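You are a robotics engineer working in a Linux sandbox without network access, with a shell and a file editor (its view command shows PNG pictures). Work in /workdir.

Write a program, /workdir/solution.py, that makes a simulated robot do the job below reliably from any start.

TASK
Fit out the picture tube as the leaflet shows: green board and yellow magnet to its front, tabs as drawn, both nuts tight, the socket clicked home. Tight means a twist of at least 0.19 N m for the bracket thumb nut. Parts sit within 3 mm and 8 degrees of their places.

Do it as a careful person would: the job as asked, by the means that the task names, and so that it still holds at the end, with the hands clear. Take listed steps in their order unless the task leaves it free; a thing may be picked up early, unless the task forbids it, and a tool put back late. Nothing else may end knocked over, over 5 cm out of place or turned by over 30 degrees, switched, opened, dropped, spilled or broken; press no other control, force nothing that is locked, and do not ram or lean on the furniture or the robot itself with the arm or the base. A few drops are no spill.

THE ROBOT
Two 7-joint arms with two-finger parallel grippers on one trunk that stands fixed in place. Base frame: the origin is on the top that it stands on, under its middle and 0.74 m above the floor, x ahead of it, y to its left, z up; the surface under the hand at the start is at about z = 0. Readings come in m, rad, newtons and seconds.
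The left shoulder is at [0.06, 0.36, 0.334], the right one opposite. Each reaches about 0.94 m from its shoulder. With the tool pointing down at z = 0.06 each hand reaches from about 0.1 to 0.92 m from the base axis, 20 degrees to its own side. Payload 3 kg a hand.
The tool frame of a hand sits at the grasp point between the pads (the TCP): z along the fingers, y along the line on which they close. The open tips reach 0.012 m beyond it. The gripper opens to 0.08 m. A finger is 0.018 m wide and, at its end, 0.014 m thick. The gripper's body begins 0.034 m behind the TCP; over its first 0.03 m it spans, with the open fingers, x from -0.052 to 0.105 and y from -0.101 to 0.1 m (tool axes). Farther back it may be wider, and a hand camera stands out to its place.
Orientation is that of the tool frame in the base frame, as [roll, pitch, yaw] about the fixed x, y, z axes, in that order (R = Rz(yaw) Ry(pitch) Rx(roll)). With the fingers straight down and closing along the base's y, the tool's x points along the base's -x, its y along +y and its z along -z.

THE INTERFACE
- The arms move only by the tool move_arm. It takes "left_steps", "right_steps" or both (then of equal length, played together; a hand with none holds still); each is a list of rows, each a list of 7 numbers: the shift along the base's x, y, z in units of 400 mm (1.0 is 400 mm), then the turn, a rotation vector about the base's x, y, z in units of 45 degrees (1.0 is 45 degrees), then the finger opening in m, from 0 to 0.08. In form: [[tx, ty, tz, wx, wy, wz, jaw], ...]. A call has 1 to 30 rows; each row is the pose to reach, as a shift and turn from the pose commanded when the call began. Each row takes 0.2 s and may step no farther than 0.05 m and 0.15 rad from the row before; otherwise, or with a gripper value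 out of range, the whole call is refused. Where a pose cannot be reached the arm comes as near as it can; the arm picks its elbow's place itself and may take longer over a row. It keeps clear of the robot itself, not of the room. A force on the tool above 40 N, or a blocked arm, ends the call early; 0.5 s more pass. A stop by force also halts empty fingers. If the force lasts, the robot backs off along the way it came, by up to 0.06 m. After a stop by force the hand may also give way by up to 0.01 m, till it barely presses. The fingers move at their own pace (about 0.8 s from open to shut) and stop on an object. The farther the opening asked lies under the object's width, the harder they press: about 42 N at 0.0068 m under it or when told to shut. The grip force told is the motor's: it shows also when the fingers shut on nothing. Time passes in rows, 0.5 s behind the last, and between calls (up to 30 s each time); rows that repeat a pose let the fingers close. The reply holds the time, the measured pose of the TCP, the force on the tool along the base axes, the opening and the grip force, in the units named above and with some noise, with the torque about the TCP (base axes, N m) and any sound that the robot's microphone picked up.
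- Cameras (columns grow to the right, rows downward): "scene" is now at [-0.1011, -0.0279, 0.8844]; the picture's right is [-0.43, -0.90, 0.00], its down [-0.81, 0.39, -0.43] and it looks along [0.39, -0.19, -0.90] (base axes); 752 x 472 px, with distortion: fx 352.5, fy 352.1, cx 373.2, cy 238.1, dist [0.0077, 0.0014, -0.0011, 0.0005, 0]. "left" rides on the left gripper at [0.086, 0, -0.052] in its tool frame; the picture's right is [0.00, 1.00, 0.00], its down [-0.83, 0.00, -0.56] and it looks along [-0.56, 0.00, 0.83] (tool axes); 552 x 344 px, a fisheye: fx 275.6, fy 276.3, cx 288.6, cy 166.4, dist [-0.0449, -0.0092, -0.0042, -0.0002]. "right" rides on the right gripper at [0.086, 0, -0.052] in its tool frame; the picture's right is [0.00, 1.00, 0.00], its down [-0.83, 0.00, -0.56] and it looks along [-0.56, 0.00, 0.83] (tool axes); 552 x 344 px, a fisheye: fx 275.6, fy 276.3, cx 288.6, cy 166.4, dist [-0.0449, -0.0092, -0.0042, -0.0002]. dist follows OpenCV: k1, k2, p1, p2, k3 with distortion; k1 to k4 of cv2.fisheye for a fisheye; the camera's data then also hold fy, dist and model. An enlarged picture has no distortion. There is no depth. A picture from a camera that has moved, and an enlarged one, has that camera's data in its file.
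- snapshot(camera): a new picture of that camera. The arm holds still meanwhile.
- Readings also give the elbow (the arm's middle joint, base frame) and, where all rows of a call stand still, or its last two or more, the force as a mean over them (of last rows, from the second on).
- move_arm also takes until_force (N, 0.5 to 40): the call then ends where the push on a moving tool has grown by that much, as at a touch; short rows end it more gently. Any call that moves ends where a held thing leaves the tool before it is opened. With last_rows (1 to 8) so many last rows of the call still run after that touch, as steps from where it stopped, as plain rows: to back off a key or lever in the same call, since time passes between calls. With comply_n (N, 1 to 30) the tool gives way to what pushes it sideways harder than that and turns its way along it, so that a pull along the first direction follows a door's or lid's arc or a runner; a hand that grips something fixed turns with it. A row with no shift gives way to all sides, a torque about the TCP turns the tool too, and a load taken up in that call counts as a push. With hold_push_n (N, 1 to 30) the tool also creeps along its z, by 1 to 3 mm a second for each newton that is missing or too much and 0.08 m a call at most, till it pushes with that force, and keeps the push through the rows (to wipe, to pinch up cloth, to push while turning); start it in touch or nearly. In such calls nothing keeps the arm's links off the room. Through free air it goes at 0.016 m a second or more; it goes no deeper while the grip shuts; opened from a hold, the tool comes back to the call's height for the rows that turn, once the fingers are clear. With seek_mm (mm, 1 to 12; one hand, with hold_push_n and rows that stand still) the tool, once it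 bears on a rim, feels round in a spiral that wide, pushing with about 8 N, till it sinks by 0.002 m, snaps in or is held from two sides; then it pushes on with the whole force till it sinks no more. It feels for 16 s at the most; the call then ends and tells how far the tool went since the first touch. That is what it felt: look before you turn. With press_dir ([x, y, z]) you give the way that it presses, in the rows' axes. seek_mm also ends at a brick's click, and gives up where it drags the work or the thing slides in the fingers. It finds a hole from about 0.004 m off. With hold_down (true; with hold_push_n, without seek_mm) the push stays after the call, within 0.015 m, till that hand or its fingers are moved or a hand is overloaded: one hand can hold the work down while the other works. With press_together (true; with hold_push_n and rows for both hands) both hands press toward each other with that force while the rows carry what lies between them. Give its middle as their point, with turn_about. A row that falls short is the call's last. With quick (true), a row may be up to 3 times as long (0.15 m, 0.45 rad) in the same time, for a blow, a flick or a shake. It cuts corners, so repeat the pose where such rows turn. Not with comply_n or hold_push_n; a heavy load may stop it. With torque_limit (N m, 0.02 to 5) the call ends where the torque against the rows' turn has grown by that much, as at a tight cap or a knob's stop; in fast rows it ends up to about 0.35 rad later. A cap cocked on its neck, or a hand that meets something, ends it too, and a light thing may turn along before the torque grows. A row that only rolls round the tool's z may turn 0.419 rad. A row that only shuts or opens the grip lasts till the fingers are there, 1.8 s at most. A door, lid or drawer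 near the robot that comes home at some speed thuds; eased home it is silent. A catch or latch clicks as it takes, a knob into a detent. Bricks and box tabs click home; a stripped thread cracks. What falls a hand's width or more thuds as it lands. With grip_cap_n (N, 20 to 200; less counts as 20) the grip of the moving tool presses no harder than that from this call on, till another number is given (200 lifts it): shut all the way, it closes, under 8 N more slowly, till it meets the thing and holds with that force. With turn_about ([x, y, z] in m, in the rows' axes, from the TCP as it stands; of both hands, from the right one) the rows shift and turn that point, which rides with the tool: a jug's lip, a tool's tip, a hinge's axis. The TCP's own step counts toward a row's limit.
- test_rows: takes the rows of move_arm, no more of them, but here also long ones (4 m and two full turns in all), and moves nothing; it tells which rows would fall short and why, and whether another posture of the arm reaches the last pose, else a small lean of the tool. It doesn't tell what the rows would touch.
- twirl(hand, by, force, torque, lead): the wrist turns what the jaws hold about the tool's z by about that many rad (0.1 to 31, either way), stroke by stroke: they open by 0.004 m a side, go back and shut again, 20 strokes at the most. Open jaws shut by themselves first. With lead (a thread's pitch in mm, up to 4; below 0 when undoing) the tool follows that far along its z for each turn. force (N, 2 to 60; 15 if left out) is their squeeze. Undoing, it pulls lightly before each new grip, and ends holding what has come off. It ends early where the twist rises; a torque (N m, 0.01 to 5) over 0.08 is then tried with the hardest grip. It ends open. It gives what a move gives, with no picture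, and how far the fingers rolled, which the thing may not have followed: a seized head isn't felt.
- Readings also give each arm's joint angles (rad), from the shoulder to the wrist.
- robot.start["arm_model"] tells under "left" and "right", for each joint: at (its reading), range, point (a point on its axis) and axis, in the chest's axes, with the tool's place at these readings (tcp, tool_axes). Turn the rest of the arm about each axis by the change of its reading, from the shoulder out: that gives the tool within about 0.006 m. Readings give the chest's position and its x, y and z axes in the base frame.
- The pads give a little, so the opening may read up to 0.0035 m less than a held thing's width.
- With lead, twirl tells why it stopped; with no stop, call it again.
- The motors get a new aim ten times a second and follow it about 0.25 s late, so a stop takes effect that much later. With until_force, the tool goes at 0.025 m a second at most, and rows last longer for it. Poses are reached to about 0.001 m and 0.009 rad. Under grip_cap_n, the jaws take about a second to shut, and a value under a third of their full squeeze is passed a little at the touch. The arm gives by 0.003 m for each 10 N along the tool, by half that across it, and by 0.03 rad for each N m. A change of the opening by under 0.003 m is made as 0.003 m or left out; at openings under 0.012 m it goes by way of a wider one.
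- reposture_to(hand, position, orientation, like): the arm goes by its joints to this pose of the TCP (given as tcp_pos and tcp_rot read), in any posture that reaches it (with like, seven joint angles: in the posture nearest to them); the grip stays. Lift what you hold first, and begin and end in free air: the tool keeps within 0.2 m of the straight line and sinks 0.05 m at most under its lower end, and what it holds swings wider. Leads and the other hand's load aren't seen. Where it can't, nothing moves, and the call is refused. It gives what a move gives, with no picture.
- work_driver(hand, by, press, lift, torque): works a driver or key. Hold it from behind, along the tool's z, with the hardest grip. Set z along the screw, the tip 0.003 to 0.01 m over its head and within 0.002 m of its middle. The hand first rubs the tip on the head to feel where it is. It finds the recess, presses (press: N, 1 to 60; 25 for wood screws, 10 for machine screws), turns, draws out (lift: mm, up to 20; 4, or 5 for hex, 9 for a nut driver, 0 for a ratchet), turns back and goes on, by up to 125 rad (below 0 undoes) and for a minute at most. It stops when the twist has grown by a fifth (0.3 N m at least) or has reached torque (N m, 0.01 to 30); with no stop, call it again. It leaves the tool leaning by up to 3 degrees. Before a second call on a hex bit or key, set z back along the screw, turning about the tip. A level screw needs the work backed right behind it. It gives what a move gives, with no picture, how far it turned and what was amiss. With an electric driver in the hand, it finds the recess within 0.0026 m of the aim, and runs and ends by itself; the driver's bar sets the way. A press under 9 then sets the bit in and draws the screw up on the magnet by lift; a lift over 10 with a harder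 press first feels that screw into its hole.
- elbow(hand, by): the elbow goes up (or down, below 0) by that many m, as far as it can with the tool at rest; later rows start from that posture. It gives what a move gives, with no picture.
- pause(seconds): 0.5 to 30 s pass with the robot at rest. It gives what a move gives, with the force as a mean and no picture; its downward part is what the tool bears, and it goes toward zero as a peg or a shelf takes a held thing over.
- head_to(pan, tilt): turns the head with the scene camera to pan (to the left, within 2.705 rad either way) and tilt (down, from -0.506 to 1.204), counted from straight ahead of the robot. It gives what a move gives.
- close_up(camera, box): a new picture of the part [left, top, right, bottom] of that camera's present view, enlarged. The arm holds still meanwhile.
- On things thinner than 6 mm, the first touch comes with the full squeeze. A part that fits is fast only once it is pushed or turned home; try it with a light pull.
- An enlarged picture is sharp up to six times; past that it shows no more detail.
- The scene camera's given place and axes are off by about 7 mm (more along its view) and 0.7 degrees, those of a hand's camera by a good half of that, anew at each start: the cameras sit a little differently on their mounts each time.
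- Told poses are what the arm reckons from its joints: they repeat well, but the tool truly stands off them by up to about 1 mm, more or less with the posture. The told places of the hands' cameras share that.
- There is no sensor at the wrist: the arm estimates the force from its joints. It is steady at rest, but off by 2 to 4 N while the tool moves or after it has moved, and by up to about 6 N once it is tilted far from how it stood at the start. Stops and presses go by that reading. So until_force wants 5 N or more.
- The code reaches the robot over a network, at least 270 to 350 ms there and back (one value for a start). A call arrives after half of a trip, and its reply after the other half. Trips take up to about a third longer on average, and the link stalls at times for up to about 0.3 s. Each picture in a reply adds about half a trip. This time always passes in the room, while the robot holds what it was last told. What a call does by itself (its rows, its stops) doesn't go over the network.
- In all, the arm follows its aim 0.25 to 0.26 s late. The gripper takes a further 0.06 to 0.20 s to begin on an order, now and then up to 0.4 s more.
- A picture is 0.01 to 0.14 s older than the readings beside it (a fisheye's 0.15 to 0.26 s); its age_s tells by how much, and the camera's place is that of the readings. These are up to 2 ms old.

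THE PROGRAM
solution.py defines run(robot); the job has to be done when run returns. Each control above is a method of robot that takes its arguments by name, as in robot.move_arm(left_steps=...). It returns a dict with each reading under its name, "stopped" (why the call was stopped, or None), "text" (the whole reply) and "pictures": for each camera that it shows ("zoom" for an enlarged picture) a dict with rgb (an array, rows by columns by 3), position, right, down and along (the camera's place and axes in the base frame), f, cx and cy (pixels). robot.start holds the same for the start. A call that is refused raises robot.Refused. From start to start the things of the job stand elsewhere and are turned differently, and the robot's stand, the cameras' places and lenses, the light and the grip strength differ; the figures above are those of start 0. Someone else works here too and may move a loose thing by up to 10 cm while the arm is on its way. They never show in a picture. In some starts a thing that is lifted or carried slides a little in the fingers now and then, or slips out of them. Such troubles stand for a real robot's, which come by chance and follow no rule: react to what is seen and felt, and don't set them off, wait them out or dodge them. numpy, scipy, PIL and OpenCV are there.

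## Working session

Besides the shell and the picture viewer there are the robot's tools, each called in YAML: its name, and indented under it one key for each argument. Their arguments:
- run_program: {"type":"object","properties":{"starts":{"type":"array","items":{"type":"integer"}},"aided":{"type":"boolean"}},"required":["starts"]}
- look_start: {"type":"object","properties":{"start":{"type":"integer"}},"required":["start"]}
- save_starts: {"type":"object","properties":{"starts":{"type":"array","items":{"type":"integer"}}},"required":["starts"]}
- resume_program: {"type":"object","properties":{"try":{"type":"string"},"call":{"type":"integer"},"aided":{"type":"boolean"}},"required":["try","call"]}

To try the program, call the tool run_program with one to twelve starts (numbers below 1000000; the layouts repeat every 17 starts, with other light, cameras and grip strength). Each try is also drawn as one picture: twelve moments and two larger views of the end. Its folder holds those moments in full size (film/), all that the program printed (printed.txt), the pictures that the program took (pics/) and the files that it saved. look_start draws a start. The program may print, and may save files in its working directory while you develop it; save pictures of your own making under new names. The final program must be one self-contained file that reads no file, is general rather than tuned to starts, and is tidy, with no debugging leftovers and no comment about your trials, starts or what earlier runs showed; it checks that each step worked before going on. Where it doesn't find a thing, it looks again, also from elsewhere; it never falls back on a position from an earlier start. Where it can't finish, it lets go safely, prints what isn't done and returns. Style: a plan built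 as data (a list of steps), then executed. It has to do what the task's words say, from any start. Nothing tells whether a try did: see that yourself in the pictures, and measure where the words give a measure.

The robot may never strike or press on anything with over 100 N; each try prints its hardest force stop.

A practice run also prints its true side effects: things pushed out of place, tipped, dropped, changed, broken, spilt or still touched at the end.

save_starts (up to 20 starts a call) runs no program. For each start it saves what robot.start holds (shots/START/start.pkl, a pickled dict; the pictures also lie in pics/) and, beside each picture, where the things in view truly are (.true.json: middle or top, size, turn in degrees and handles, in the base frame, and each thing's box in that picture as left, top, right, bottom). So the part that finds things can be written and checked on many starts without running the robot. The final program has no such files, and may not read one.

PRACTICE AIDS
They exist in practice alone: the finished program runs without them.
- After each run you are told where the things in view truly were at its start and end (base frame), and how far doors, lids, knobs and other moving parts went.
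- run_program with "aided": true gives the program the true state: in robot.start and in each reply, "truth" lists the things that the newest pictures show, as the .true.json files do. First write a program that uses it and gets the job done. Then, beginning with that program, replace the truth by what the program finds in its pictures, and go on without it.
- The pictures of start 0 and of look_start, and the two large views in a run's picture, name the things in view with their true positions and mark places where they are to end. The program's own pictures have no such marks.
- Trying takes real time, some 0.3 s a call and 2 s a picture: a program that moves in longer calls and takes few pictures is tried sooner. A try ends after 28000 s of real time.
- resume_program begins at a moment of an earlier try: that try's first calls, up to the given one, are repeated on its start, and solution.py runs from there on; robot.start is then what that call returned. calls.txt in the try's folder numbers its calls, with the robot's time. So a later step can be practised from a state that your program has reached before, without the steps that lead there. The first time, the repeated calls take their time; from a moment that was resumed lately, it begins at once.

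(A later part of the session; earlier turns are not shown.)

```bash
cd /workdir; cat src/d_parts.py src/e_view.py
```

```text
# ---------------------------------------------------------------- the things

def circle(radius, height, facing=0, centre=(0, 0)):
    """Edge points round a level circle, each as (place, direction, way it faces): up, out (1) or in (-1)."""
    angles = np.linspace(0, 2 * np.pi, max(6, int(2 * np.pi * radius / (1.5 * MM))), endpoint=False)
    out = np.c_[np.cos(angles), np.sin(angles), 0 * angles]
    return np.stack([out * radius + (*centre, height), np.cross(UP, out), facing * out + (0 if facing else UP)], 1)


def oblong(back, front, half, height, facing=0, step=MM, sides=4):
    """Edge points round a level oblong; with three sides, the back is left out."""
    corners, edges = np.array([(back, -half, height), (front, -half, height), (front, half, height), (back, half, height)]), []
    for a, b in zip(corners[:sides], np.roll(corners, -1, 0)):
        length = np.linalg.norm(b - a)
        along = (b - a) / length
        edges += [(a + along * s, along, np.cross(along, UP) if facing else UP)
                  for s in np.arange(step, length - step / 2, step)]
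    return np.array(edges)


def ring(radius, height, lip=.0116):
    """The edges of a ring whose bore is chamfered to fit the tube's neck."""
    return [circle(radius, height), circle(lip, height), circle(.0105, height - MM),
            circle(radius, 0, 1), circle(.0105, MM, -1)]


# Colours are ranges of log(red / green) and log(blue / green), counted from those of the bench.
BENCH = ((-.09, .085), (-.075, .055))
GREY = ((.07, .28), (0, .27))
BEIGE = ((.12, .27), (-.03, .11))
BRASS = ((.07, .46), (-.8, .26))
RUST = ((.45, 1.1), (-.35, .08))
BROWN = ((.22, 1.3), (-.9, .18))
SCARLET = ((.45, 2.5), (-.2, .35))
AZURE = ((-.8, .15), (.35, 1.3))


@dataclass(frozen=True)
class Nose:
    """A tab, board or magnet that stands out along a part's x; `tint` is the way its colour differs from the bench."""
    reach: float
    half: float
    bottom: float
    top: float
    tint: tuple


@dataclass(frozen=True, eq=False)
class Part:
    """A part's frame sits in the middle of its underside, with x along its nose or length."""
    name: str
    radius: float                   # half the width at which it is gripped
    height: float
    rims: list                      # its edges, without those of the nose
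    face: float                     # a radius at which its top shows its colour
    colour: tuple
    nose: Nose = None
    foot: float = 0.0               # radius at the underside, where that is wider
    grip_height: float = 0.0        # least height of the pads' middle over the underside
    symmetry: int = 0               # how many turns look alike; 0 where any does
    lies_at: tuple = (0.0,)         # heights at which its underside may lie
    free: float = np.pi             # how far the closing line may turn from square to the nose
    squeeze: float = 0.0            # the opening to ask for when gripping it

    def opening(self):
        return 2 * self.radius + .016

    def edges(self):
        n = self.nose
        return np.vstack(self.rims + [oblong(self.radius, n.reach, n.half, z, z < n.top, sides=3)
                                      for z in ((n.top, n.bottom) if n else ())])

    def outline(self):
        """Points on the part, in its own frame."""
        if self is BRACKET:
            return box_points((-.078, .078), (-.019, .019), (0, self.height), .02)
        rim = np.array([heading(a) for a in np.arange(12) * np.pi / 6])
        points = [rim * max(self.radius, self.foot), rim * self.radius + UP * self.height]
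        if self.nose:
            n = self.nose
            points.append(box_points((self.radius, n.reach), (-n.half, n.half), (0, n.top), 1))
        return np.vstack(points)

    def obstacles(self, T):
        top = T[2, 3] + self.height
        if self is BRACKET:
            return [Block(T[:3, 3], azimuth_of(T[:3, 0]), (.078, .019), top)]
        found = [Pillar(T[:3, 3], max(self.radius, self.foot), top)]
        if self.nose:
            middle = apply(T, np.array([self.nose.reach / 2, 0, 0]))
            found.append(Block(middle, azimuth_of(T[:3, 0]), (self.nose.reach / 2, self.nose.half), top))
        return found


REST_TOP, REST_HALF = .014, (.045, .022)                    # the wooden rest under the bracket
CUSHION = Part("rubber cushion ring", .021, .008, ring(.0208, .008, .01185), .0165, RUST, squeeze=.039)
YOKE = Part("deflection yoke", .023, .032, [circle(.0231, .032), circle(.0106, .032)], .017, GREY,
            Nose(.028, .012, .015, .029, (-1, -1)), foot=.027, grip_height=.027, symmetry=1, free=38 * DEG)
BRACKET = Part("yoke bracket", .019, .005,
               [oblong(-.078, .078, .019, .005, step=2.5 * MM), oblong(-.078, .078, .019, 0, 1, step=5 * MM),
                circle(.01125, .005), circle(.004, .005, 0, (-.066, 0)), circle(.004, .005, 0, (.066, 0))],
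               .015, GREY, grip_height=.005, symmetry=2, lies_at=(REST_TOP, 0.0), free=DEG)
NUT = Part("bracket thumb nut", .013, .014, [circle(.01255, .014), circle(.01255, 0, 1)] + 4 * [circle(.00345, .014)],
           .008, BRASS, grip_height=.012)
RED = Part("red centring ring", .017, .008, ring(.017, .008), .0143, SCARLET,
           Nose(.031, .005, .0005, .0075, (1, 0)), symmetry=1, free=44 * DEG)
BLUE = replace(RED, name="blue centring ring", colour=AZURE, nose=replace(RED.nose, tint=(0, 1)))
MAGNET = Part("focus magnet", .0225, .014, ring(.0224, .0135, .01155) + [circle(.0219, .014)], .017, GREY)
TRAP = Part("ion trap", .0145, .010, ring(.0143, .010), .013, BRASS,
            Nose(.0251, .0079, .0005, .0095, (.3, -1)), symmetry=1, free=26 * DEG)
SOCKET = Part("neck socket", .013, .018, [circle(.01105, .018), circle(.0129, .0165), circle(.0129, 0, 1)]
              + [circle(r, .018, 0, heading(k * np.pi / 4)[:2] * .0075) for k in range(8) for r in (.0008, .0016)],
              .0045, BROWN, grip_height=.016, symmetry=8)

# The tube's frame sits on the bench under the neck, with x to its front.
STAND = np.vstack([oblong(-.058, .058, .080, .008, step=3 * MM), oblong(-.058, .058, .080, 0, 1, step=6 * MM)])
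STAND_FACE = oblong(-.053, .053, .072, .008, step=.01)[:, 0]
ANODE = box_points((.034, .040), (-.004, .004), (.045, .045), .003)                 # the red spot on its front
CAP = np.vstack([circle(.00985, 0), circle(.00885, 0)])
PINS = np.array([heading(k * np.pi / 4) * .00525 for k in (0, 2, 3, 4, 5, 6, 7)])
NECK_RADIUS, CAP_TOP, PIN_TOP = .010, .164, .172
POST_SPAN, POST_TOP, STUD_TOP = .066, .108, .130
THREAD_START = .120                 # where the underside of a nut comes to rest before it is turned
HOVER = .06                         # how far over a part the hand comes and goes


def tube_obstacles(T):
    """The bare tube on its stand."""
    turn, centre = azimuth_of(T[:3, 0]), T[:3, 3]
    found = [Block(centre, turn, (.058, .080), .008), Block(centre, turn, (.044, .057), .038),
             Block(centre, turn, (.034, .044), .055), Pillar(centre, .022, .068),
             Pillar(centre, NECK_RADIUS, CAP_TOP), Pillar(centre, .006, PIN_TOP)]
    for side in (-1, 1):
        post = apply(T, np.array([0, side * POST_SPAN, 0]))
        found += [Pillar(post, .0055, POST_TOP), Pillar(post, .003, STUD_TOP)]
    return found


@dataclass(eq=False)
class Thing:
    """A part and where it was last seen."""
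    part: Part
    T: np.ndarray

# ---------------------------------------------------------------- pictures

FAINT = 0.3                         # the step in tone for each pixel that counts half as an edge


class View:
    """A picture with its camera; `mount` corrects the camera's told pose."""

    def __init__(self, picture, mount=np.eye(4)):
        self.rgb = picture["rgb"].astype(np.float32)
        self.focal = np.array([picture["f"], picture.get("fy", picture["f"])])
        self.centre, self.bend = np.array([picture["cx"], picture["cy"]]), picture.get("dist")
        axes = Rotation.from_matrix(np.c_[picture["right"], picture["down"], picture["along"]])
        self.told = pose(picture["position"], axes.as_rotvec())
        self.T = self.told @ mount
        self.tone = cv2.GaussianBlur(np.sqrt(self.rgb + 4), (0, 0), 0.7)

    def project(self, points):
        """Pixels of points in the base frame."""
        p = (points - self.T[:3, 3]) @ self.T[:3, :3]
        if self.bend is None:
            return self.centre + self.focal * p[..., :2] / np.maximum(p[..., 2:], 1e-6)
        off = np.hypot(p[..., :1], p[..., 1:2]) + 1e-12
        angle = np.arctan2(off, p[..., 2:])
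        bent = angle * np.polyval([*self.bend[::-1], 1], np.minimum(angle, 1.2) ** 2)
        return self.centre + self.focal * p[..., :2] * bent / off

    def inside(self, pixels, border=2):
        return np.all((pixels > border) & (pixels < np.array(self.rgb.shape[1::-1]) - 1 - border), -1)

    def scale(self, point):
        """Pixels for each metre at a point."""
        across = np.cross(point - self.T[:3, 3], self.T[:3, 1])
        return np.linalg.norm(self.project(point + MM * across / np.linalg.norm(across)) - self.project(point)) / MM

    def chroma(self, points):
        return chroma_of(sample(self.rgb, self.project(points)))

    def aim(self, height=0.0):
        """The point at a height that shows in the middle of the picture (of a fisheye: on its axis)."""
        ray = np.zeros(2) if self.bend is not None else (np.array(self.rgb.shape[1::-1]) / 2 - self.centre) / self.focal
        ray = self.T[:3, :3] @ np.r_[ray, 1]
        return self.T[:3, 3] + ray * (height - self.T[2, 3]) / ray[2]


def chroma_of(rgb):
    """Log ratios of red and of blue to green."""
    logs = np.log(rgb + 3)
    return logs[..., [0, 2]] - logs[..., 1:2]


def within(chroma, colour):
    return np.all((chroma > np.array(colour)[:, 0]) & (chroma < np.array(colour)[:, 1]), -1)


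def sample(image, pixels):
    """The image's values at an array of pixel positions."""
    rows = np.clip(pixels, -9, 9999).astype(np.float32).reshape(len(pixels), -1, 2)
    values = cv2.remap(image, rows, None, cv2.INTER_LINEAR, borderMode=cv2.BORDER_REPLICATE)
    return values.reshape(pixels.shape[:-1] + image.shape[2:])


def plane(centre, reach, step):
    """A level square grid of points; its rows run along y and its columns along x."""
    ticks = np.arange(-np.ceil(reach / step), np.ceil(reach / step) + 1) * step
    return np.stack(np.broadcast_arrays(ticks[None], ticks[:, None], 0), -1) + centre


def edge_peaks(view, edges, T, reach):
    """Where the picture has an edge across each edge point, within `reach` pixels.

    Gives the points that face the camera, their normals in the picture, the pixels found and a weight for each.
    """
    sight = apply(np.linalg.inv(T), view.T[:3, 3]) - edges[:, 0]
    edges = edges[(sight * edges[:, 2]).sum(1) > np.minimum(0.1 * np.linalg.norm(sight, axis=1), sight[:, 2] - MM)]
    pixels = view.project(apply(T, edges[:, 0]))
    tangent = view.project(apply(T, edges[:, 0] + 0.1 * MM * edges[:, 1])) - pixels
    tangent /= np.linalg.norm(tangent, axis=1, keepdims=True)
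    normal = tangent[:, ::-1] * (1, -1)
    offsets = np.arange(-np.ceil(reach) - 1.5, np.ceil(reach) + 1.6, 0.5)
    line = pixels[:, None] + offsets[:, None] * normal[:, None]
    profile = sum(sample(view.tone, line + k * tangent[:, None]) for k in (-1, 0, 1)) / 3
    slope, offsets = np.linalg.norm(profile[:, 2:] - profile[:, :-2], axis=-1), offsets[2:-2]
    before, here, after = slope[:, :-2], slope[:, 1:-1], slope[:, 2:]
    strength = np.where((here >= before) & (here > after), here ** 2 / (here ** 2 + FAINT ** 2), 0)
    k = np.arange(len(here)), np.argmax(strength * here ** 0.3 * np.exp(-(offsets / reach) ** 2), axis=1)
    between = np.clip((after - before)[k] / np.maximum(2 * here - before - after, 1e-6)[k], -1, 1) / 4
    return edges[:, 0], normal, pixels + (offsets[k[1]] + between)[:, None] * normal, strength[k] * view.inside(pixels)


def fit_edges(views, edges, T, slack, reach, marks=None):
    """Move a shape from T till its edges lie on those in the pictures: (pose, share of the edges that were found).

    `slack` tells how far it may be off along and about its own axes (0 holds it); six more numbers free the
    camera's mount likewise, and the views are then left corrected. The edges may at first be `reach` off.
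    `marks` gives for each view a point of the shape and its pixel.
    """
    slack = np.r_[slack, np.zeros(12 - len(slack))]
    free, middle = slack > 0, edges[:, 0].mean(0)
    cameras, scales = [v.T for v in views], np.array([v.scale(apply(T, middle)) for v in views])

    def move(x):
        d = np.zeros(12)
        d[free] = x * slack[free]
        for view, camera in zip(views, cameras):
            view.T = camera @ pose(d[6:9], d[9:])
        return T @ pose(middle + d[:3], d[3:6]) @ pose(-middle)

    def misses(x):
        at = move(x)
        return np.concatenate([((v.project(apply(at, points)) - found) * normal).sum(1)
                               for v, (points, normal, found, _) in zip(views, peaks)]
                              + [v.project(apply(at, point)) - found for v, (point, found) in zip(views, marks or [])])

    x = np.zeros(free.sum())
    for narrow in (1, 1, .6, .4, .25, .15, .15):
        at, widths = move(x), np.maximum(1.5, reach * narrow * scales)
        peaks = [edge_peaks(v, edges, at, width) for v, width in zip(views, widths)]
        counts = [len(p[3]) for p in peaks]
        strength, widths = np.concatenate([p[3] for p in peaks]), np.repeat(widths, counts)
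        for _ in range(3):
            miss = misses(x)
            weights = np.full(len(miss), 4.0)
            weights[:len(widths)] = np.sqrt(strength / (widths ** 2 + (2.5 * miss[:len(widths)]) ** 2))
            J = np.array([misses(x + 1e-3 * e) - miss for e in np.eye(len(x))]) * weights / 1e-3
            x = x - np.linalg.solve(J @ J.T + np.eye(len(x)), J @ (miss * weights) + x)
    close = np.exp(-(misses(x)[:len(widths)] / np.repeat(np.maximum(1, 0.3 * MM * scales), counts)) ** 2)
    return move(x), (strength * close).mean()


def edge_field(view, grid, step):
    """The direction of the edges on a level grid, as complex numbers of twice their angle and of size up to 1."""
    pixels = view.project(grid)
    blur = max(0.3, 0.45 * step * view.scale(grid.mean((0, 1))))
    flat = sample(cv2.GaussianBlur(view.tone, (0, 0), blur), pixels)
    slope = cv2.Sobel(flat, -1, 1, 0, scale=1 / 8) + 1j * cv2.Sobel(flat, -1, 0, 1, scale=1 / 8)
    power = (abs(slope) ** 2).sum(-1)
    faint = FAINT * min(1, step * view.scale(grid.mean((0, 1))))
    return (slope ** 2).sum(-1) / (power + 0.5 * cv2.GaussianBlur(power, (0, 0), 2) + faint ** 2) * view.inside(pixels)


def match_edges(field, edges, step, turn=0):
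    """For each place on the grid of an edge field, how well the edges match there, seen from above."""
    place, along = (np.exp(1j * turn) * (edges[:, k, 0] + 1j * edges[:, k, 1]) for k in (0, 1))
    size = int(abs(place).max() / step) + 2
    kernel = np.zeros((2 * size + 1,) * 2, complex)
    np.add.at(kernel, tuple(np.rint(v / step).astype(int) + size for v in (place.imag, place.real)), -along ** 2)
    return sum(cv2.filter2D(np.float32(f(field)), -1, np.float32(f(kernel))) for f in (np.real, np.imag)) / len(edges)


def search_edges(view, edges, centre, reach, step, turns=(0,), keep=4):
    """Level poses at the height of `centre` in which the shape's topmost edges best match the picture."""
    height = edges[:, 0, 2].max()
    edges = edges[edges[:, 0, 2] > height - 1.6 * MM]
    grid = plane(centre + UP * height, reach + np.linalg.norm(edges[:, 0, :2], axis=1).max(), step)
    field = edge_field(view, grid, step)
    best, turned = np.zeros(field.shape), np.zeros(field.shape)
    for turn in turns:
        match = match_edges(field, edges, step, turn)
        turned, best = np.where(match > best, turn, turned), np.maximum(match, best)
    near = abs(grid[..., :2] - centre[:2]).max(-1) <= reach
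    rows, columns = np.nonzero((best == ndimage.maximum_filter(best, 5)) & near & (best > 0.1))
    order = np.argsort(-best[rows, columns])[:keep]
    return [level(grid[r, c] - UP * height, turned[r, c]) for r, c in zip(rows[order], columns[order])]


def find_pins(view, tube, reach):
    """The middle of the tips of the tube's pins, within `reach` of where the pose `tube` has it, or None.

    The tips show as bright spots, unless they lie in the shade; the cap's rim below them is a second cue.
    """
    step, middle = 0.125 * MM, apply(tube, UP * PIN_TOP)
    grid = plane(middle, reach + .013, step)
    flat = cv2.GaussianBlur(sample(view.tone.mean(-1), view.project(grid)), (0, 0), 3.2)
    (yy, xy), xx = np.gradient(np.gradient(flat, axis=0)), np.gradient(np.gradient(flat, axis=1), axis=1)
    spots = np.sqrt(np.maximum(-(xx + yy) / 2 - np.hypot((xx - yy) / 2, xy), 0) / 0.05)
    match = np.mean([np.roll(np.tanh(spots), (-round(y / step), -round(x / step)), (0, 1))
                     for x, y, _ in PINS @ tube[:3, :3].T], 0)
    rim = match_edges(edge_field(view, grid + UP * (CAP_TOP - PIN_TOP), step), CAP, step)
    match = np.where(np.linalg.norm(grid - middle, axis=-1) < reach, match + 0.5 * rim, 0)
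    best = np.unravel_index(match.argmax(), match.shape)
    rival = match[np.linalg.norm(grid - grid[best], axis=-1) > 1.5 * MM].max()
    return grid[best] if match[best] > max(0.6, 1.3 * rival) else None
```

```bash
cd /workdir; cat src/f_scene.py src/g_plan.py src/h_eye.py
```

```text
# ---------------------------------------------------------------- reading the scene

def bench_chroma(views):
    """The chroma of the green bench, from the greener pixels of the pictures."""
    pixels = np.concatenate([chroma_of(cv2.blur(v.rgb, (3, 3)))[::3, ::3].reshape(-1, 2) for v in views])
    return np.median(pixels[pixels[:, 0] < np.percentile(pixels[:, 0], 30)], 0) + (.015, 0)


def find_tube(views, bench):
    """The tube's pose from pictures of the bench, by its stand and the red spot on its front, or None."""
    found = []
    for view in views:
        for T in search_edges(view, STAND, view.aim(), .2, 1.5 * MM, np.arange(0, 180, 2) * DEG, keep=3):
            if within(view.chroma(apply(T, STAND_FACE)) - bench, BEIGE).mean() > 0.5:
                found.append(fit_edges([view], STAND, T, (.003, .003, .004, 0, 0, .03), .002))
    T, share = max(found, key=lambda f: f[1], default=(None, 0))
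    if share < 0.45:
        return None
    ways = [level(T[:3, 3] * (1, 1, 0), azimuth_of(side * T[:3, 0])) for side in (1, -1)]
    red = [sum(within(v.chroma(apply(T, ANODE)) - bench, SCARLET).mean() for v in views) for T in ways]
    return ways[int(np.argmax(red))] if abs(red[0] - red[1]) > 0.2 else None


def turn_to_nose(views, bench, part, T):
    """T turned to where the colour of the part's nose shows, and how plainly it does."""
    n, turns = part.nose, np.arange(0, 360, 2) * DEG
    patch = box_points((part.radius + 2 * MM, n.reach - MM), (MM - n.half, n.half - MM), (n.top, n.top), 2 * MM)
    points = np.array([apply(T @ level((0, 0, 0), turn), patch) for turn in turns])
    tints = [np.clip((v.chroma(points) - bench) @ n.tint, 0, .6).mean(1) for v in views
             if v.inside(v.project(points)).mean() > 0.8]
    if not tints:
        return T, 0
    tint = ndimage.gaussian_filter1d(np.mean(tints, 0), 2, mode="wrap")
    return T @ level((0, 0, 0), turns[tint.argmax()]), tint.max() - np.median(tint)


def sightings(view, bench, part, centre, reach, keep=4):
    """Where a picture shows the part, level and within `reach` of `centre`: [(share of its edges, pose)]."""
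    step = np.clip(0.9 / view.scale(centre + UP * part.height), 0.3 * MM, 1.2 * MM)
    turns = {BRACKET: np.arange(0, 180, 1.5), SOCKET: np.arange(0, 45, 5)}.get(part, np.zeros(1)) * DEG
    found = []
    for T in search_edges(view, np.vstack(part.rims), centre, reach, step * (1 + (part is BRACKET)), turns, keep):
        if within(view.chroma(apply(T, circle(part.face, part.height)[:, 0])) - bench, part.colour).mean() < 0.5:
            continue
        T, plain = turn_to_nose([view], bench, part, T) if part.nose else (T, 1)
        if plain > 0.08:
            slack = (.002, .002, .001, 0, 0, .05 if part.symmetry else 0)
            found.append(fit_edges([view], part.edges(), T, slack, 1.2 * MM)[::-1])
    return sorted(found, key=lambda f: -f[0])


def find_parts(views, bench, part):
    """Where pictures of the bench show a part: [(score, pose)], the best first."""
    seen = sorted([s for v in views for z in part.lies_at for s in sightings(v, bench, part, v.aim(z), .27, keep=10)],
                  key=lambda s: -s[0])
    found = []
    while seen:
        T = seen[0][1]
        same = [np.linalg.norm(other[:2, 3] - T[:2, 3]) < .01 for _, other in seen]
        shares, seen = [s[0] for s, alike in zip(seen, same) if alike], [s for s, alike in zip(seen, same) if not alike]
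        T[2, 3] = min(part.lies_at, key=lambda z: abs(z - T[2, 3]))
        if part.nose:
            T = turn_to_nose(views, bench, part, T)[0]
        found.append((shares[0] + 0.25 * sum(shares[1:2]), T))
    return sorted(found, key=lambda f: -f[0])


class Relief:
    """Whatever stands on the bench: the room that no line of sight to bare bench has passed through."""
    STEP, LOW, HIGH = .005, np.array([0, -1.1, 0]), np.array([.76, .5, .38])
    CEILING = .28                   # nothing on the bench is higher
    SLENDER = 1.45                  # nor higher than that many times its width

    def __init__(self, views, bench):
        xs, ys, self.zs = (np.arange(a, b, self.STEP) for a, b in zip(self.LOW, self.HIGH))
        self.floor = np.stack(np.meshgrid(xs, ys, [0], indexing="ij"), -1)[:, :, 0]
        self.centre, self.radius, self.top = (self.LOW + self.HIGH)[:2] / 2, 1, self.CEILING + .02
        bare = [(v, self.bare(v, bench)) for v in views]
        taken = ~self.clear(bare, self.floor)
        full = np.zeros(taken.shape + (int(self.CEILING / self.STEP),), bool)
        full[taken] = ~self.clear(bare, self.floor[taken][:, None] + UP * self.zs[:full.shape[2], None])
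        labels, _ = ndimage.label(full)
        heights = (np.isin(labels, labels[taken, 0]) * np.arange(1, full.shape[2] + 1)).max(-1) * self.STEP
        patches, n = ndimage.label(taken)
        width = 2 * self.STEP * ndimage.maximum(ndimage.distance_transform_edt(taken), patches, np.arange(n + 1))
        self.heights, self.field = np.minimum(heights, self.SLENDER * width[patches]), None

    @staticmethod
    def bare(view, bench):
        """The pixels that show bare bench."""
        rgb = cv2.blur(view.rgb, (3, 3))
        green = np.uint8(within(chroma_of(rgb) - bench, BENCH) & (rgb[..., 1] > 20))
        green = cv2.morphologyEx(green, cv2.MORPH_OPEN, np.ones((5, 5)))
        _, labels, stats, _ = cv2.connectedComponentsWithStats(green, connectivity=4)
        return green * (stats[:, cv2.CC_STAT_AREA] > 600)[labels]

    @staticmethod
    def clear(bare, points):
        seen = np.zeros(points.shape[:-1], bool)
        for view, mask in bare:
            pixels = view.project(points[~seen])
            inside = view.inside(pixels)
            inside[inside] = mask[tuple(np.rint(pixels[inside]).astype(int).T[::-1])]
            seen[~seen] = inside
        return seen

    def leave_out(self, obstacles, margin):
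        """Forget what is known better as these obstacles."""
        for o in obstacles:
            self.heights[o.distance(self.floor - UP) < margin] = 0
        self.field = None

    def distance(self, p):
        if self.field is None:
            heights = ndimage.grey_opening(self.heights, 2)
            heights = np.maximum(heights, ndimage.maximum_filter(heights, 3) * (heights > 0))
            free = self.zs >= heights[..., None]
            self.field = np.float32((ndimage.distance_transform_edt(free) - 0.5) * self.STEP)
            self.field -= np.float32(np.clip((self.zs - .08) * 0.1, 0, .012))
        index = (p - self.LOW) / self.STEP
        gap = ndimage.map_coordinates(self.field, np.moveaxis(index, -1, 0), order=1, mode="nearest")
        return np.hypot(np.maximum(gap, 0), np.maximum(self.LOW[0] - .015 - p[..., 0], 0)) + np.minimum(gap, 0)

# ---------------------------------------------------------------- choosing grips

CARRY = .180                        # height of a held part's underside while it is moved over the tube
EASY = 0.12                         # the score of a move that leaves the arm all the room it needs


@dataclass(frozen=True)
class Seat:
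    """Where a part belongs, in the tube's frame."""
    part: Part
    height: float
    turn: float = 0.0
    post: int = 0                   # on the neck (0), or on the post to the left (1) or right (-1) of the tube's x
    gates: tuple = (.168,)          # heights of the underside just before it has to pass over something

    def pose(self, tube):
        return tube @ level((0, self.post * POST_SPAN, self.height), self.turn)


@dataclass(frozen=True)
class Grip:
    """How the tool stands on a part: the camera's side from the part's x, the lean, and the shift to that side."""
    side: float
    lean: float
    slide: float = 0.0
    floor: float = 0.0              # how high over the bench the part lies
    aside: float = 0.0              # a shift along the closing line: the fingers draw the part in as they shut

    def opening(self, part):
        return 2 * (part.radius + abs(self.aside)) + (.010 if self.aside else .016)

    def pad_drop(self):
        """How far the pads' lowest corner hangs under their middle."""
        return .009 * (np.cos(self.lean) + abs(np.sin(self.lean)))

    def height_on(self, part):
        """Height of the pads' middle over the part's underside, with the whole hand clear of the bench."""
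        body = (HAND_BODY - (0, 0, PAD_MIDDLE)) @ tool_pose((0, 0, 0), 0, self.lean)[2, :3]
        return max(part.grip_height, max(self.pad_drop() + .001, .002 - body.min()) - self.floor)

    def tool_on(self, part):
        """The tool's pose in the part's frame."""
        T = tool_pose(heading(self.side) * self.slide + UP * self.height_on(part), self.side, self.lean)
        return T @ pose((0, self.aside, -PAD_MIDDLE))

    def suits(self, part):
        """Whether the pads get enough of the part, and keep off its nose."""
        overlap = part.height - self.height_on(part) + self.pad_drop()
        return (overlap > min(.0045, 0.7 * part.height) and abs(wrap(self.side, np.pi)) <= part.free
                and self.opening(part) <= .0801)

    def resembles(self, other):
        return abs(wrap(self.side - other.side)) + abs(self.lean - other.lean) + 10 * abs(self.slide - other.slide) < 0.3

    def plainness(self):
        """1 for the grip that is surest to hold a part, and less for awkward ones."""
        return 1 - 0.3 * abs(self.lean - 20 * DEG) - 12 * abs(self.aside) - 2 * abs(self.slide)


def at_height(T, z):
    return shifted(T, UP * (z - T[2, 3]))


def lowest(seat, tool):
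    """How low the hand can bring a part's underside before the gripper's body nears the tube's pins."""
    if seat.part in (BRACKET, NUT):
        return seat.height
    palm = apply(tool, np.array([0, 0, -PALM]))
    over = palm[2] + (np.hypot(*palm[:2]) - .006) * np.tan(np.arccos(-tool[2, 2]))
    return max(seat.height, PIN_TOP + .004 - over)


def beside(part, goal, tool, tube):
    """The pose of a held part at which the camera sees both it and the tube's pins."""
    T = pose((*tube[:2, 3], CARRY)) @ pose(-goal[:3, 3]) @ goal
    toward = heading(azimuth_of((goal @ tool)[:3, 1 if part is BRACKET else 0]))
    room = .03 if part is BRACKET else .016
    return shifted(T, -toward * ((part.outline() @ goal[:3, :3].T @ toward).max() + room))


def alike(part, T):
    """The poses in which a part looks as it does at T."""
    n = part.symmetry or 18
    return [T @ level((0, 0, 0), k * 2 * np.pi / n) for k in range(n)]


def turned_like(part, T, other):
    """T, turned to lie as near to the azimuth of `other` as the part's symmetry allows."""
    turn = azimuth_of(other[:3, 0]) - azimuth_of(T[:3, 0])
    return pose(T[:3, 3], UP * (turn - (wrap(turn, 2 * np.pi / part.symmetry) if part.symmetry else 0))) @ pose(-T[:3, 3]) @ T


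@dataclass
class Choice:
    """A way to move a part: taken at the pose `start` with `grip`, it is brought to the pose `goal`."""
    score: float = 0.0
    grip: Grip = None
    start: np.ndarray = None
    goal: np.ndarray = None


class Grips:
    """Finds grips in which the arm can both take a part and bring it to its place."""

    def __init__(self, arm):
        self.arm = arm

    def score(self, tools, jaw):
        found = self.arm.course(tools, hand_points(jaw), keep=1)
        return found[0][0] if found else 0

    def at_bench(self, tool, jaw):
        """How easily the hand comes down to the pose `tool`."""
        return self.score([shifted(tool, UP * HOVER * t) for t in (1, .5, 0)], jaw)

    def take(self, part, T, grip):
        return self.at_bench(T @ grip.tool_on(part), grip.opening(part))

    @staticmethod
    def way_in(seat, goal, tool, tube):
        """The tool's poses from beside the neck down to the seat."""
        heights = np.linspace(CARRY, lowest(seat, tool) + .006, 3)
        return [T @ tool for T in [beside(seat.part, goal, tool, tube)] + [at_height(goal, z) for z in heights]]

    def for_tube(self, seat, tube, floor):
        """The grips that can fit a part, the best first."""
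        part, goal = seat.part, seat.pose(tube)
        if part is BRACKET:
            options = [(T, Grip(0, lean * DEG, slide, floor)) for T in alike(part, goal) for lean in (20, 25, 30, 40)
                       for slide in (-.05, -.06, -.07)]
        else:
            toward, options = azimuth_of(self.arm.kin.shoulder - goal[:3, 3]), []
            for azimuth in toward + np.arange(-90, 91, 15) * DEG:
                T = turned_like(part, goal, level((0, 0, 0), azimuth))
                side = round(wrap(azimuth - azimuth_of(T[:3, 0])), 4)
                options += [(T, Grip(side, lean * DEG)) for lean in ((25, 35, 45) if part is NUT else (35, 40, 45))]
        fits = [Choice(self.score(self.way_in(seat, T, grip.tool_on(part), tube), 2 * part.radius + .008), grip, goal=T)
                for T, grip in options if grip.suits(part)]
        return sorted([fit for fit in fits if fit.score > 0], key=lambda fit: -fit.score)

    def direct(self, part, T, fits):
        """The best of `fits` in which the part can be taken from T."""
        best, tried = Choice(), set()
        for fit in fits:
            if fit.score > best.score and fit.grip not in tried:
                tried.add(fit.grip)
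                for start in alike(part, T):
                    ease = self.take(part, start, fit.grip)
                    score = min(fit.score, ease) + 0.01 * ease
                    if score > best.score:
                        best = replace(fit, score=score, start=start)
        return best

    def any_takes(self, part, T):
        """The best few of all grips in which the part can be taken from T."""
        slides = (-.07, -.06, 0, .06, .07) if part is BRACKET else (0,)
        grips = [Grip(side * DEG, lean * DEG, slide, T[2, 3], aside * MM) for side in range(0, 360, 10)
                 for lean in (-30, -20, -10, 0, 10, 20, 35, 45, 50, 55) for slide in slides
                 for aside in (0, -6, 6, -12, 12, -20, 20, -27, 27)]
        rated = []
        for grip in sorted([grip for grip in grips if grip.suits(part)], key=lambda grip: -grip.plainness()):
            if sum(score > EASY * grip.plainness() for score, _ in rated) >= 8:
                break
            rated.append((self.leeway(part, T, grip, -0.25), grip))
        best = []
        for _, grip in sorted(rated, key=lambda r: -r[0]):
            if len(best) < 8 and not any(grip.resembles(other) for other in best):
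                best.append(grip)
        best[:3] = [self.improved(part, T, grip) for grip in best[:3]]
        takes = [Choice(min(EASY, self.take(part, T, grip)) * grip.plainness(), grip, T) for grip in best]
        return sorted([take for take in takes if take.score > 0], key=lambda take: -take.score)

    def leeway(self, part, T, grip, least):
        """A rough score for taking a part; below 0 and down to `least`, it tells how much room is missing."""
        tools = [shifted(T @ grip.tool_on(part), UP * height) for height in (0, HOVER)]
        layers = self.arm.ratings(tools, hand_points(grip.opening(part)), least)
        score = min([scores.max() for _, scores in layers], default=least)
        return min(score, min(score, EASY) * grip.plainness())

    def improved(self, part, T, grip):
        """A grip near `grip` that leaves the arm more room, found by small random changes."""
        best, slide = self.leeway(part, T, grip, -0.25), grip.slide
        for size in np.linspace(1, 0.3, 200 if best < 0.7 * EASY else 0):
            change = self.arm.space.random.normal(0, size, 4) * (4 * DEG * (part is not BRACKET), 3 * DEG, MM, 3 * MM)
            other = Grip(grip.side + change[0], np.clip(grip.lean + change[1], -35 * DEG, 58 * DEG),
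                         np.clip(grip.slide + change[2], slide - .006, slide + .006), grip.floor, grip.aside + change[3])
            score = self.leeway(part, T, other, min(best, 0)) if other.suits(part) else best
            if score > best:
                best, grip = score, other
        return grip

    def by_way_of(self, part, T, fits, places):
        """The best way to move a part to one of `places` from which it can be fitted."""
        takes, best = self.any_takes(part, T), Choice()
        for laid in places:
            if not takes or best.score > 0.9 * min(takes[0].score, fits[0].score):
                break
            if nearest(self.arm.space.room, apply(laid, part.outline())[None] + UP * .006)[0] < .005:
                continue
            onward = None
            for take in [take for take in takes if take.score > best.score]:
                score = min(take.score, self.take(part, laid, replace(take.grip, aside=0)))
                if score > best.score:
                    onward = onward or self.direct(part, laid, fits[:6])
                    if min(score, onward.score) > best.score:
                        best = replace(take, score=min(score, onward.score), goal=laid)
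        return best

# ---------------------------------------------------------------- the hand's camera

class Eye:
    """The right hand's camera."""

    def __init__(self, arm):
        self.arm, self.mount = arm, np.eye(4)
        self.lens = View(arm.robot.start["pictures"]["right"])
        self.on_tool = np.linalg.inv(arm.T) @ self.lens.told

    def whole(self):
        return View(self.arm.robot.snapshot(camera="right")["pictures"]["right"], self.mount)

    def cut(self, box):
        reply = self.arm.robot.close_up(camera="right", box=[float(side) for side in box])
        return View(reply["pictures"]["zoom"], self.mount)

    def zoom(self, points, margin):
        """An enlarged picture of some points, with a margin round them."""
        self.lens.T = self.arm.T @ self.on_tool @ self.mount
        pixels, size = self.lens.project(points), np.array(self.lens.rgb.shape[1::-1])
        half = np.clip(np.ptp(pixels, axis=0).max() / 2 + margin * self.lens.scale(points.mean(0)), 40, size[1] / 2 - 1)
        middle = np.clip((pixels.min(0) + pixels.max(0)) / 2, half + .5, size - half - .5)
        return self.cut([*middle - half, *middle + half])

    def tool_to_see(self, point, azimuth, lean, distance):
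        """The tool's pose at which the camera looks at a point from a distance."""
        T = tool_pose((0, 0, 0), azimuth, lean)
        return shifted(T, point - apply(T @ self.on_tool, UP * distance))
```

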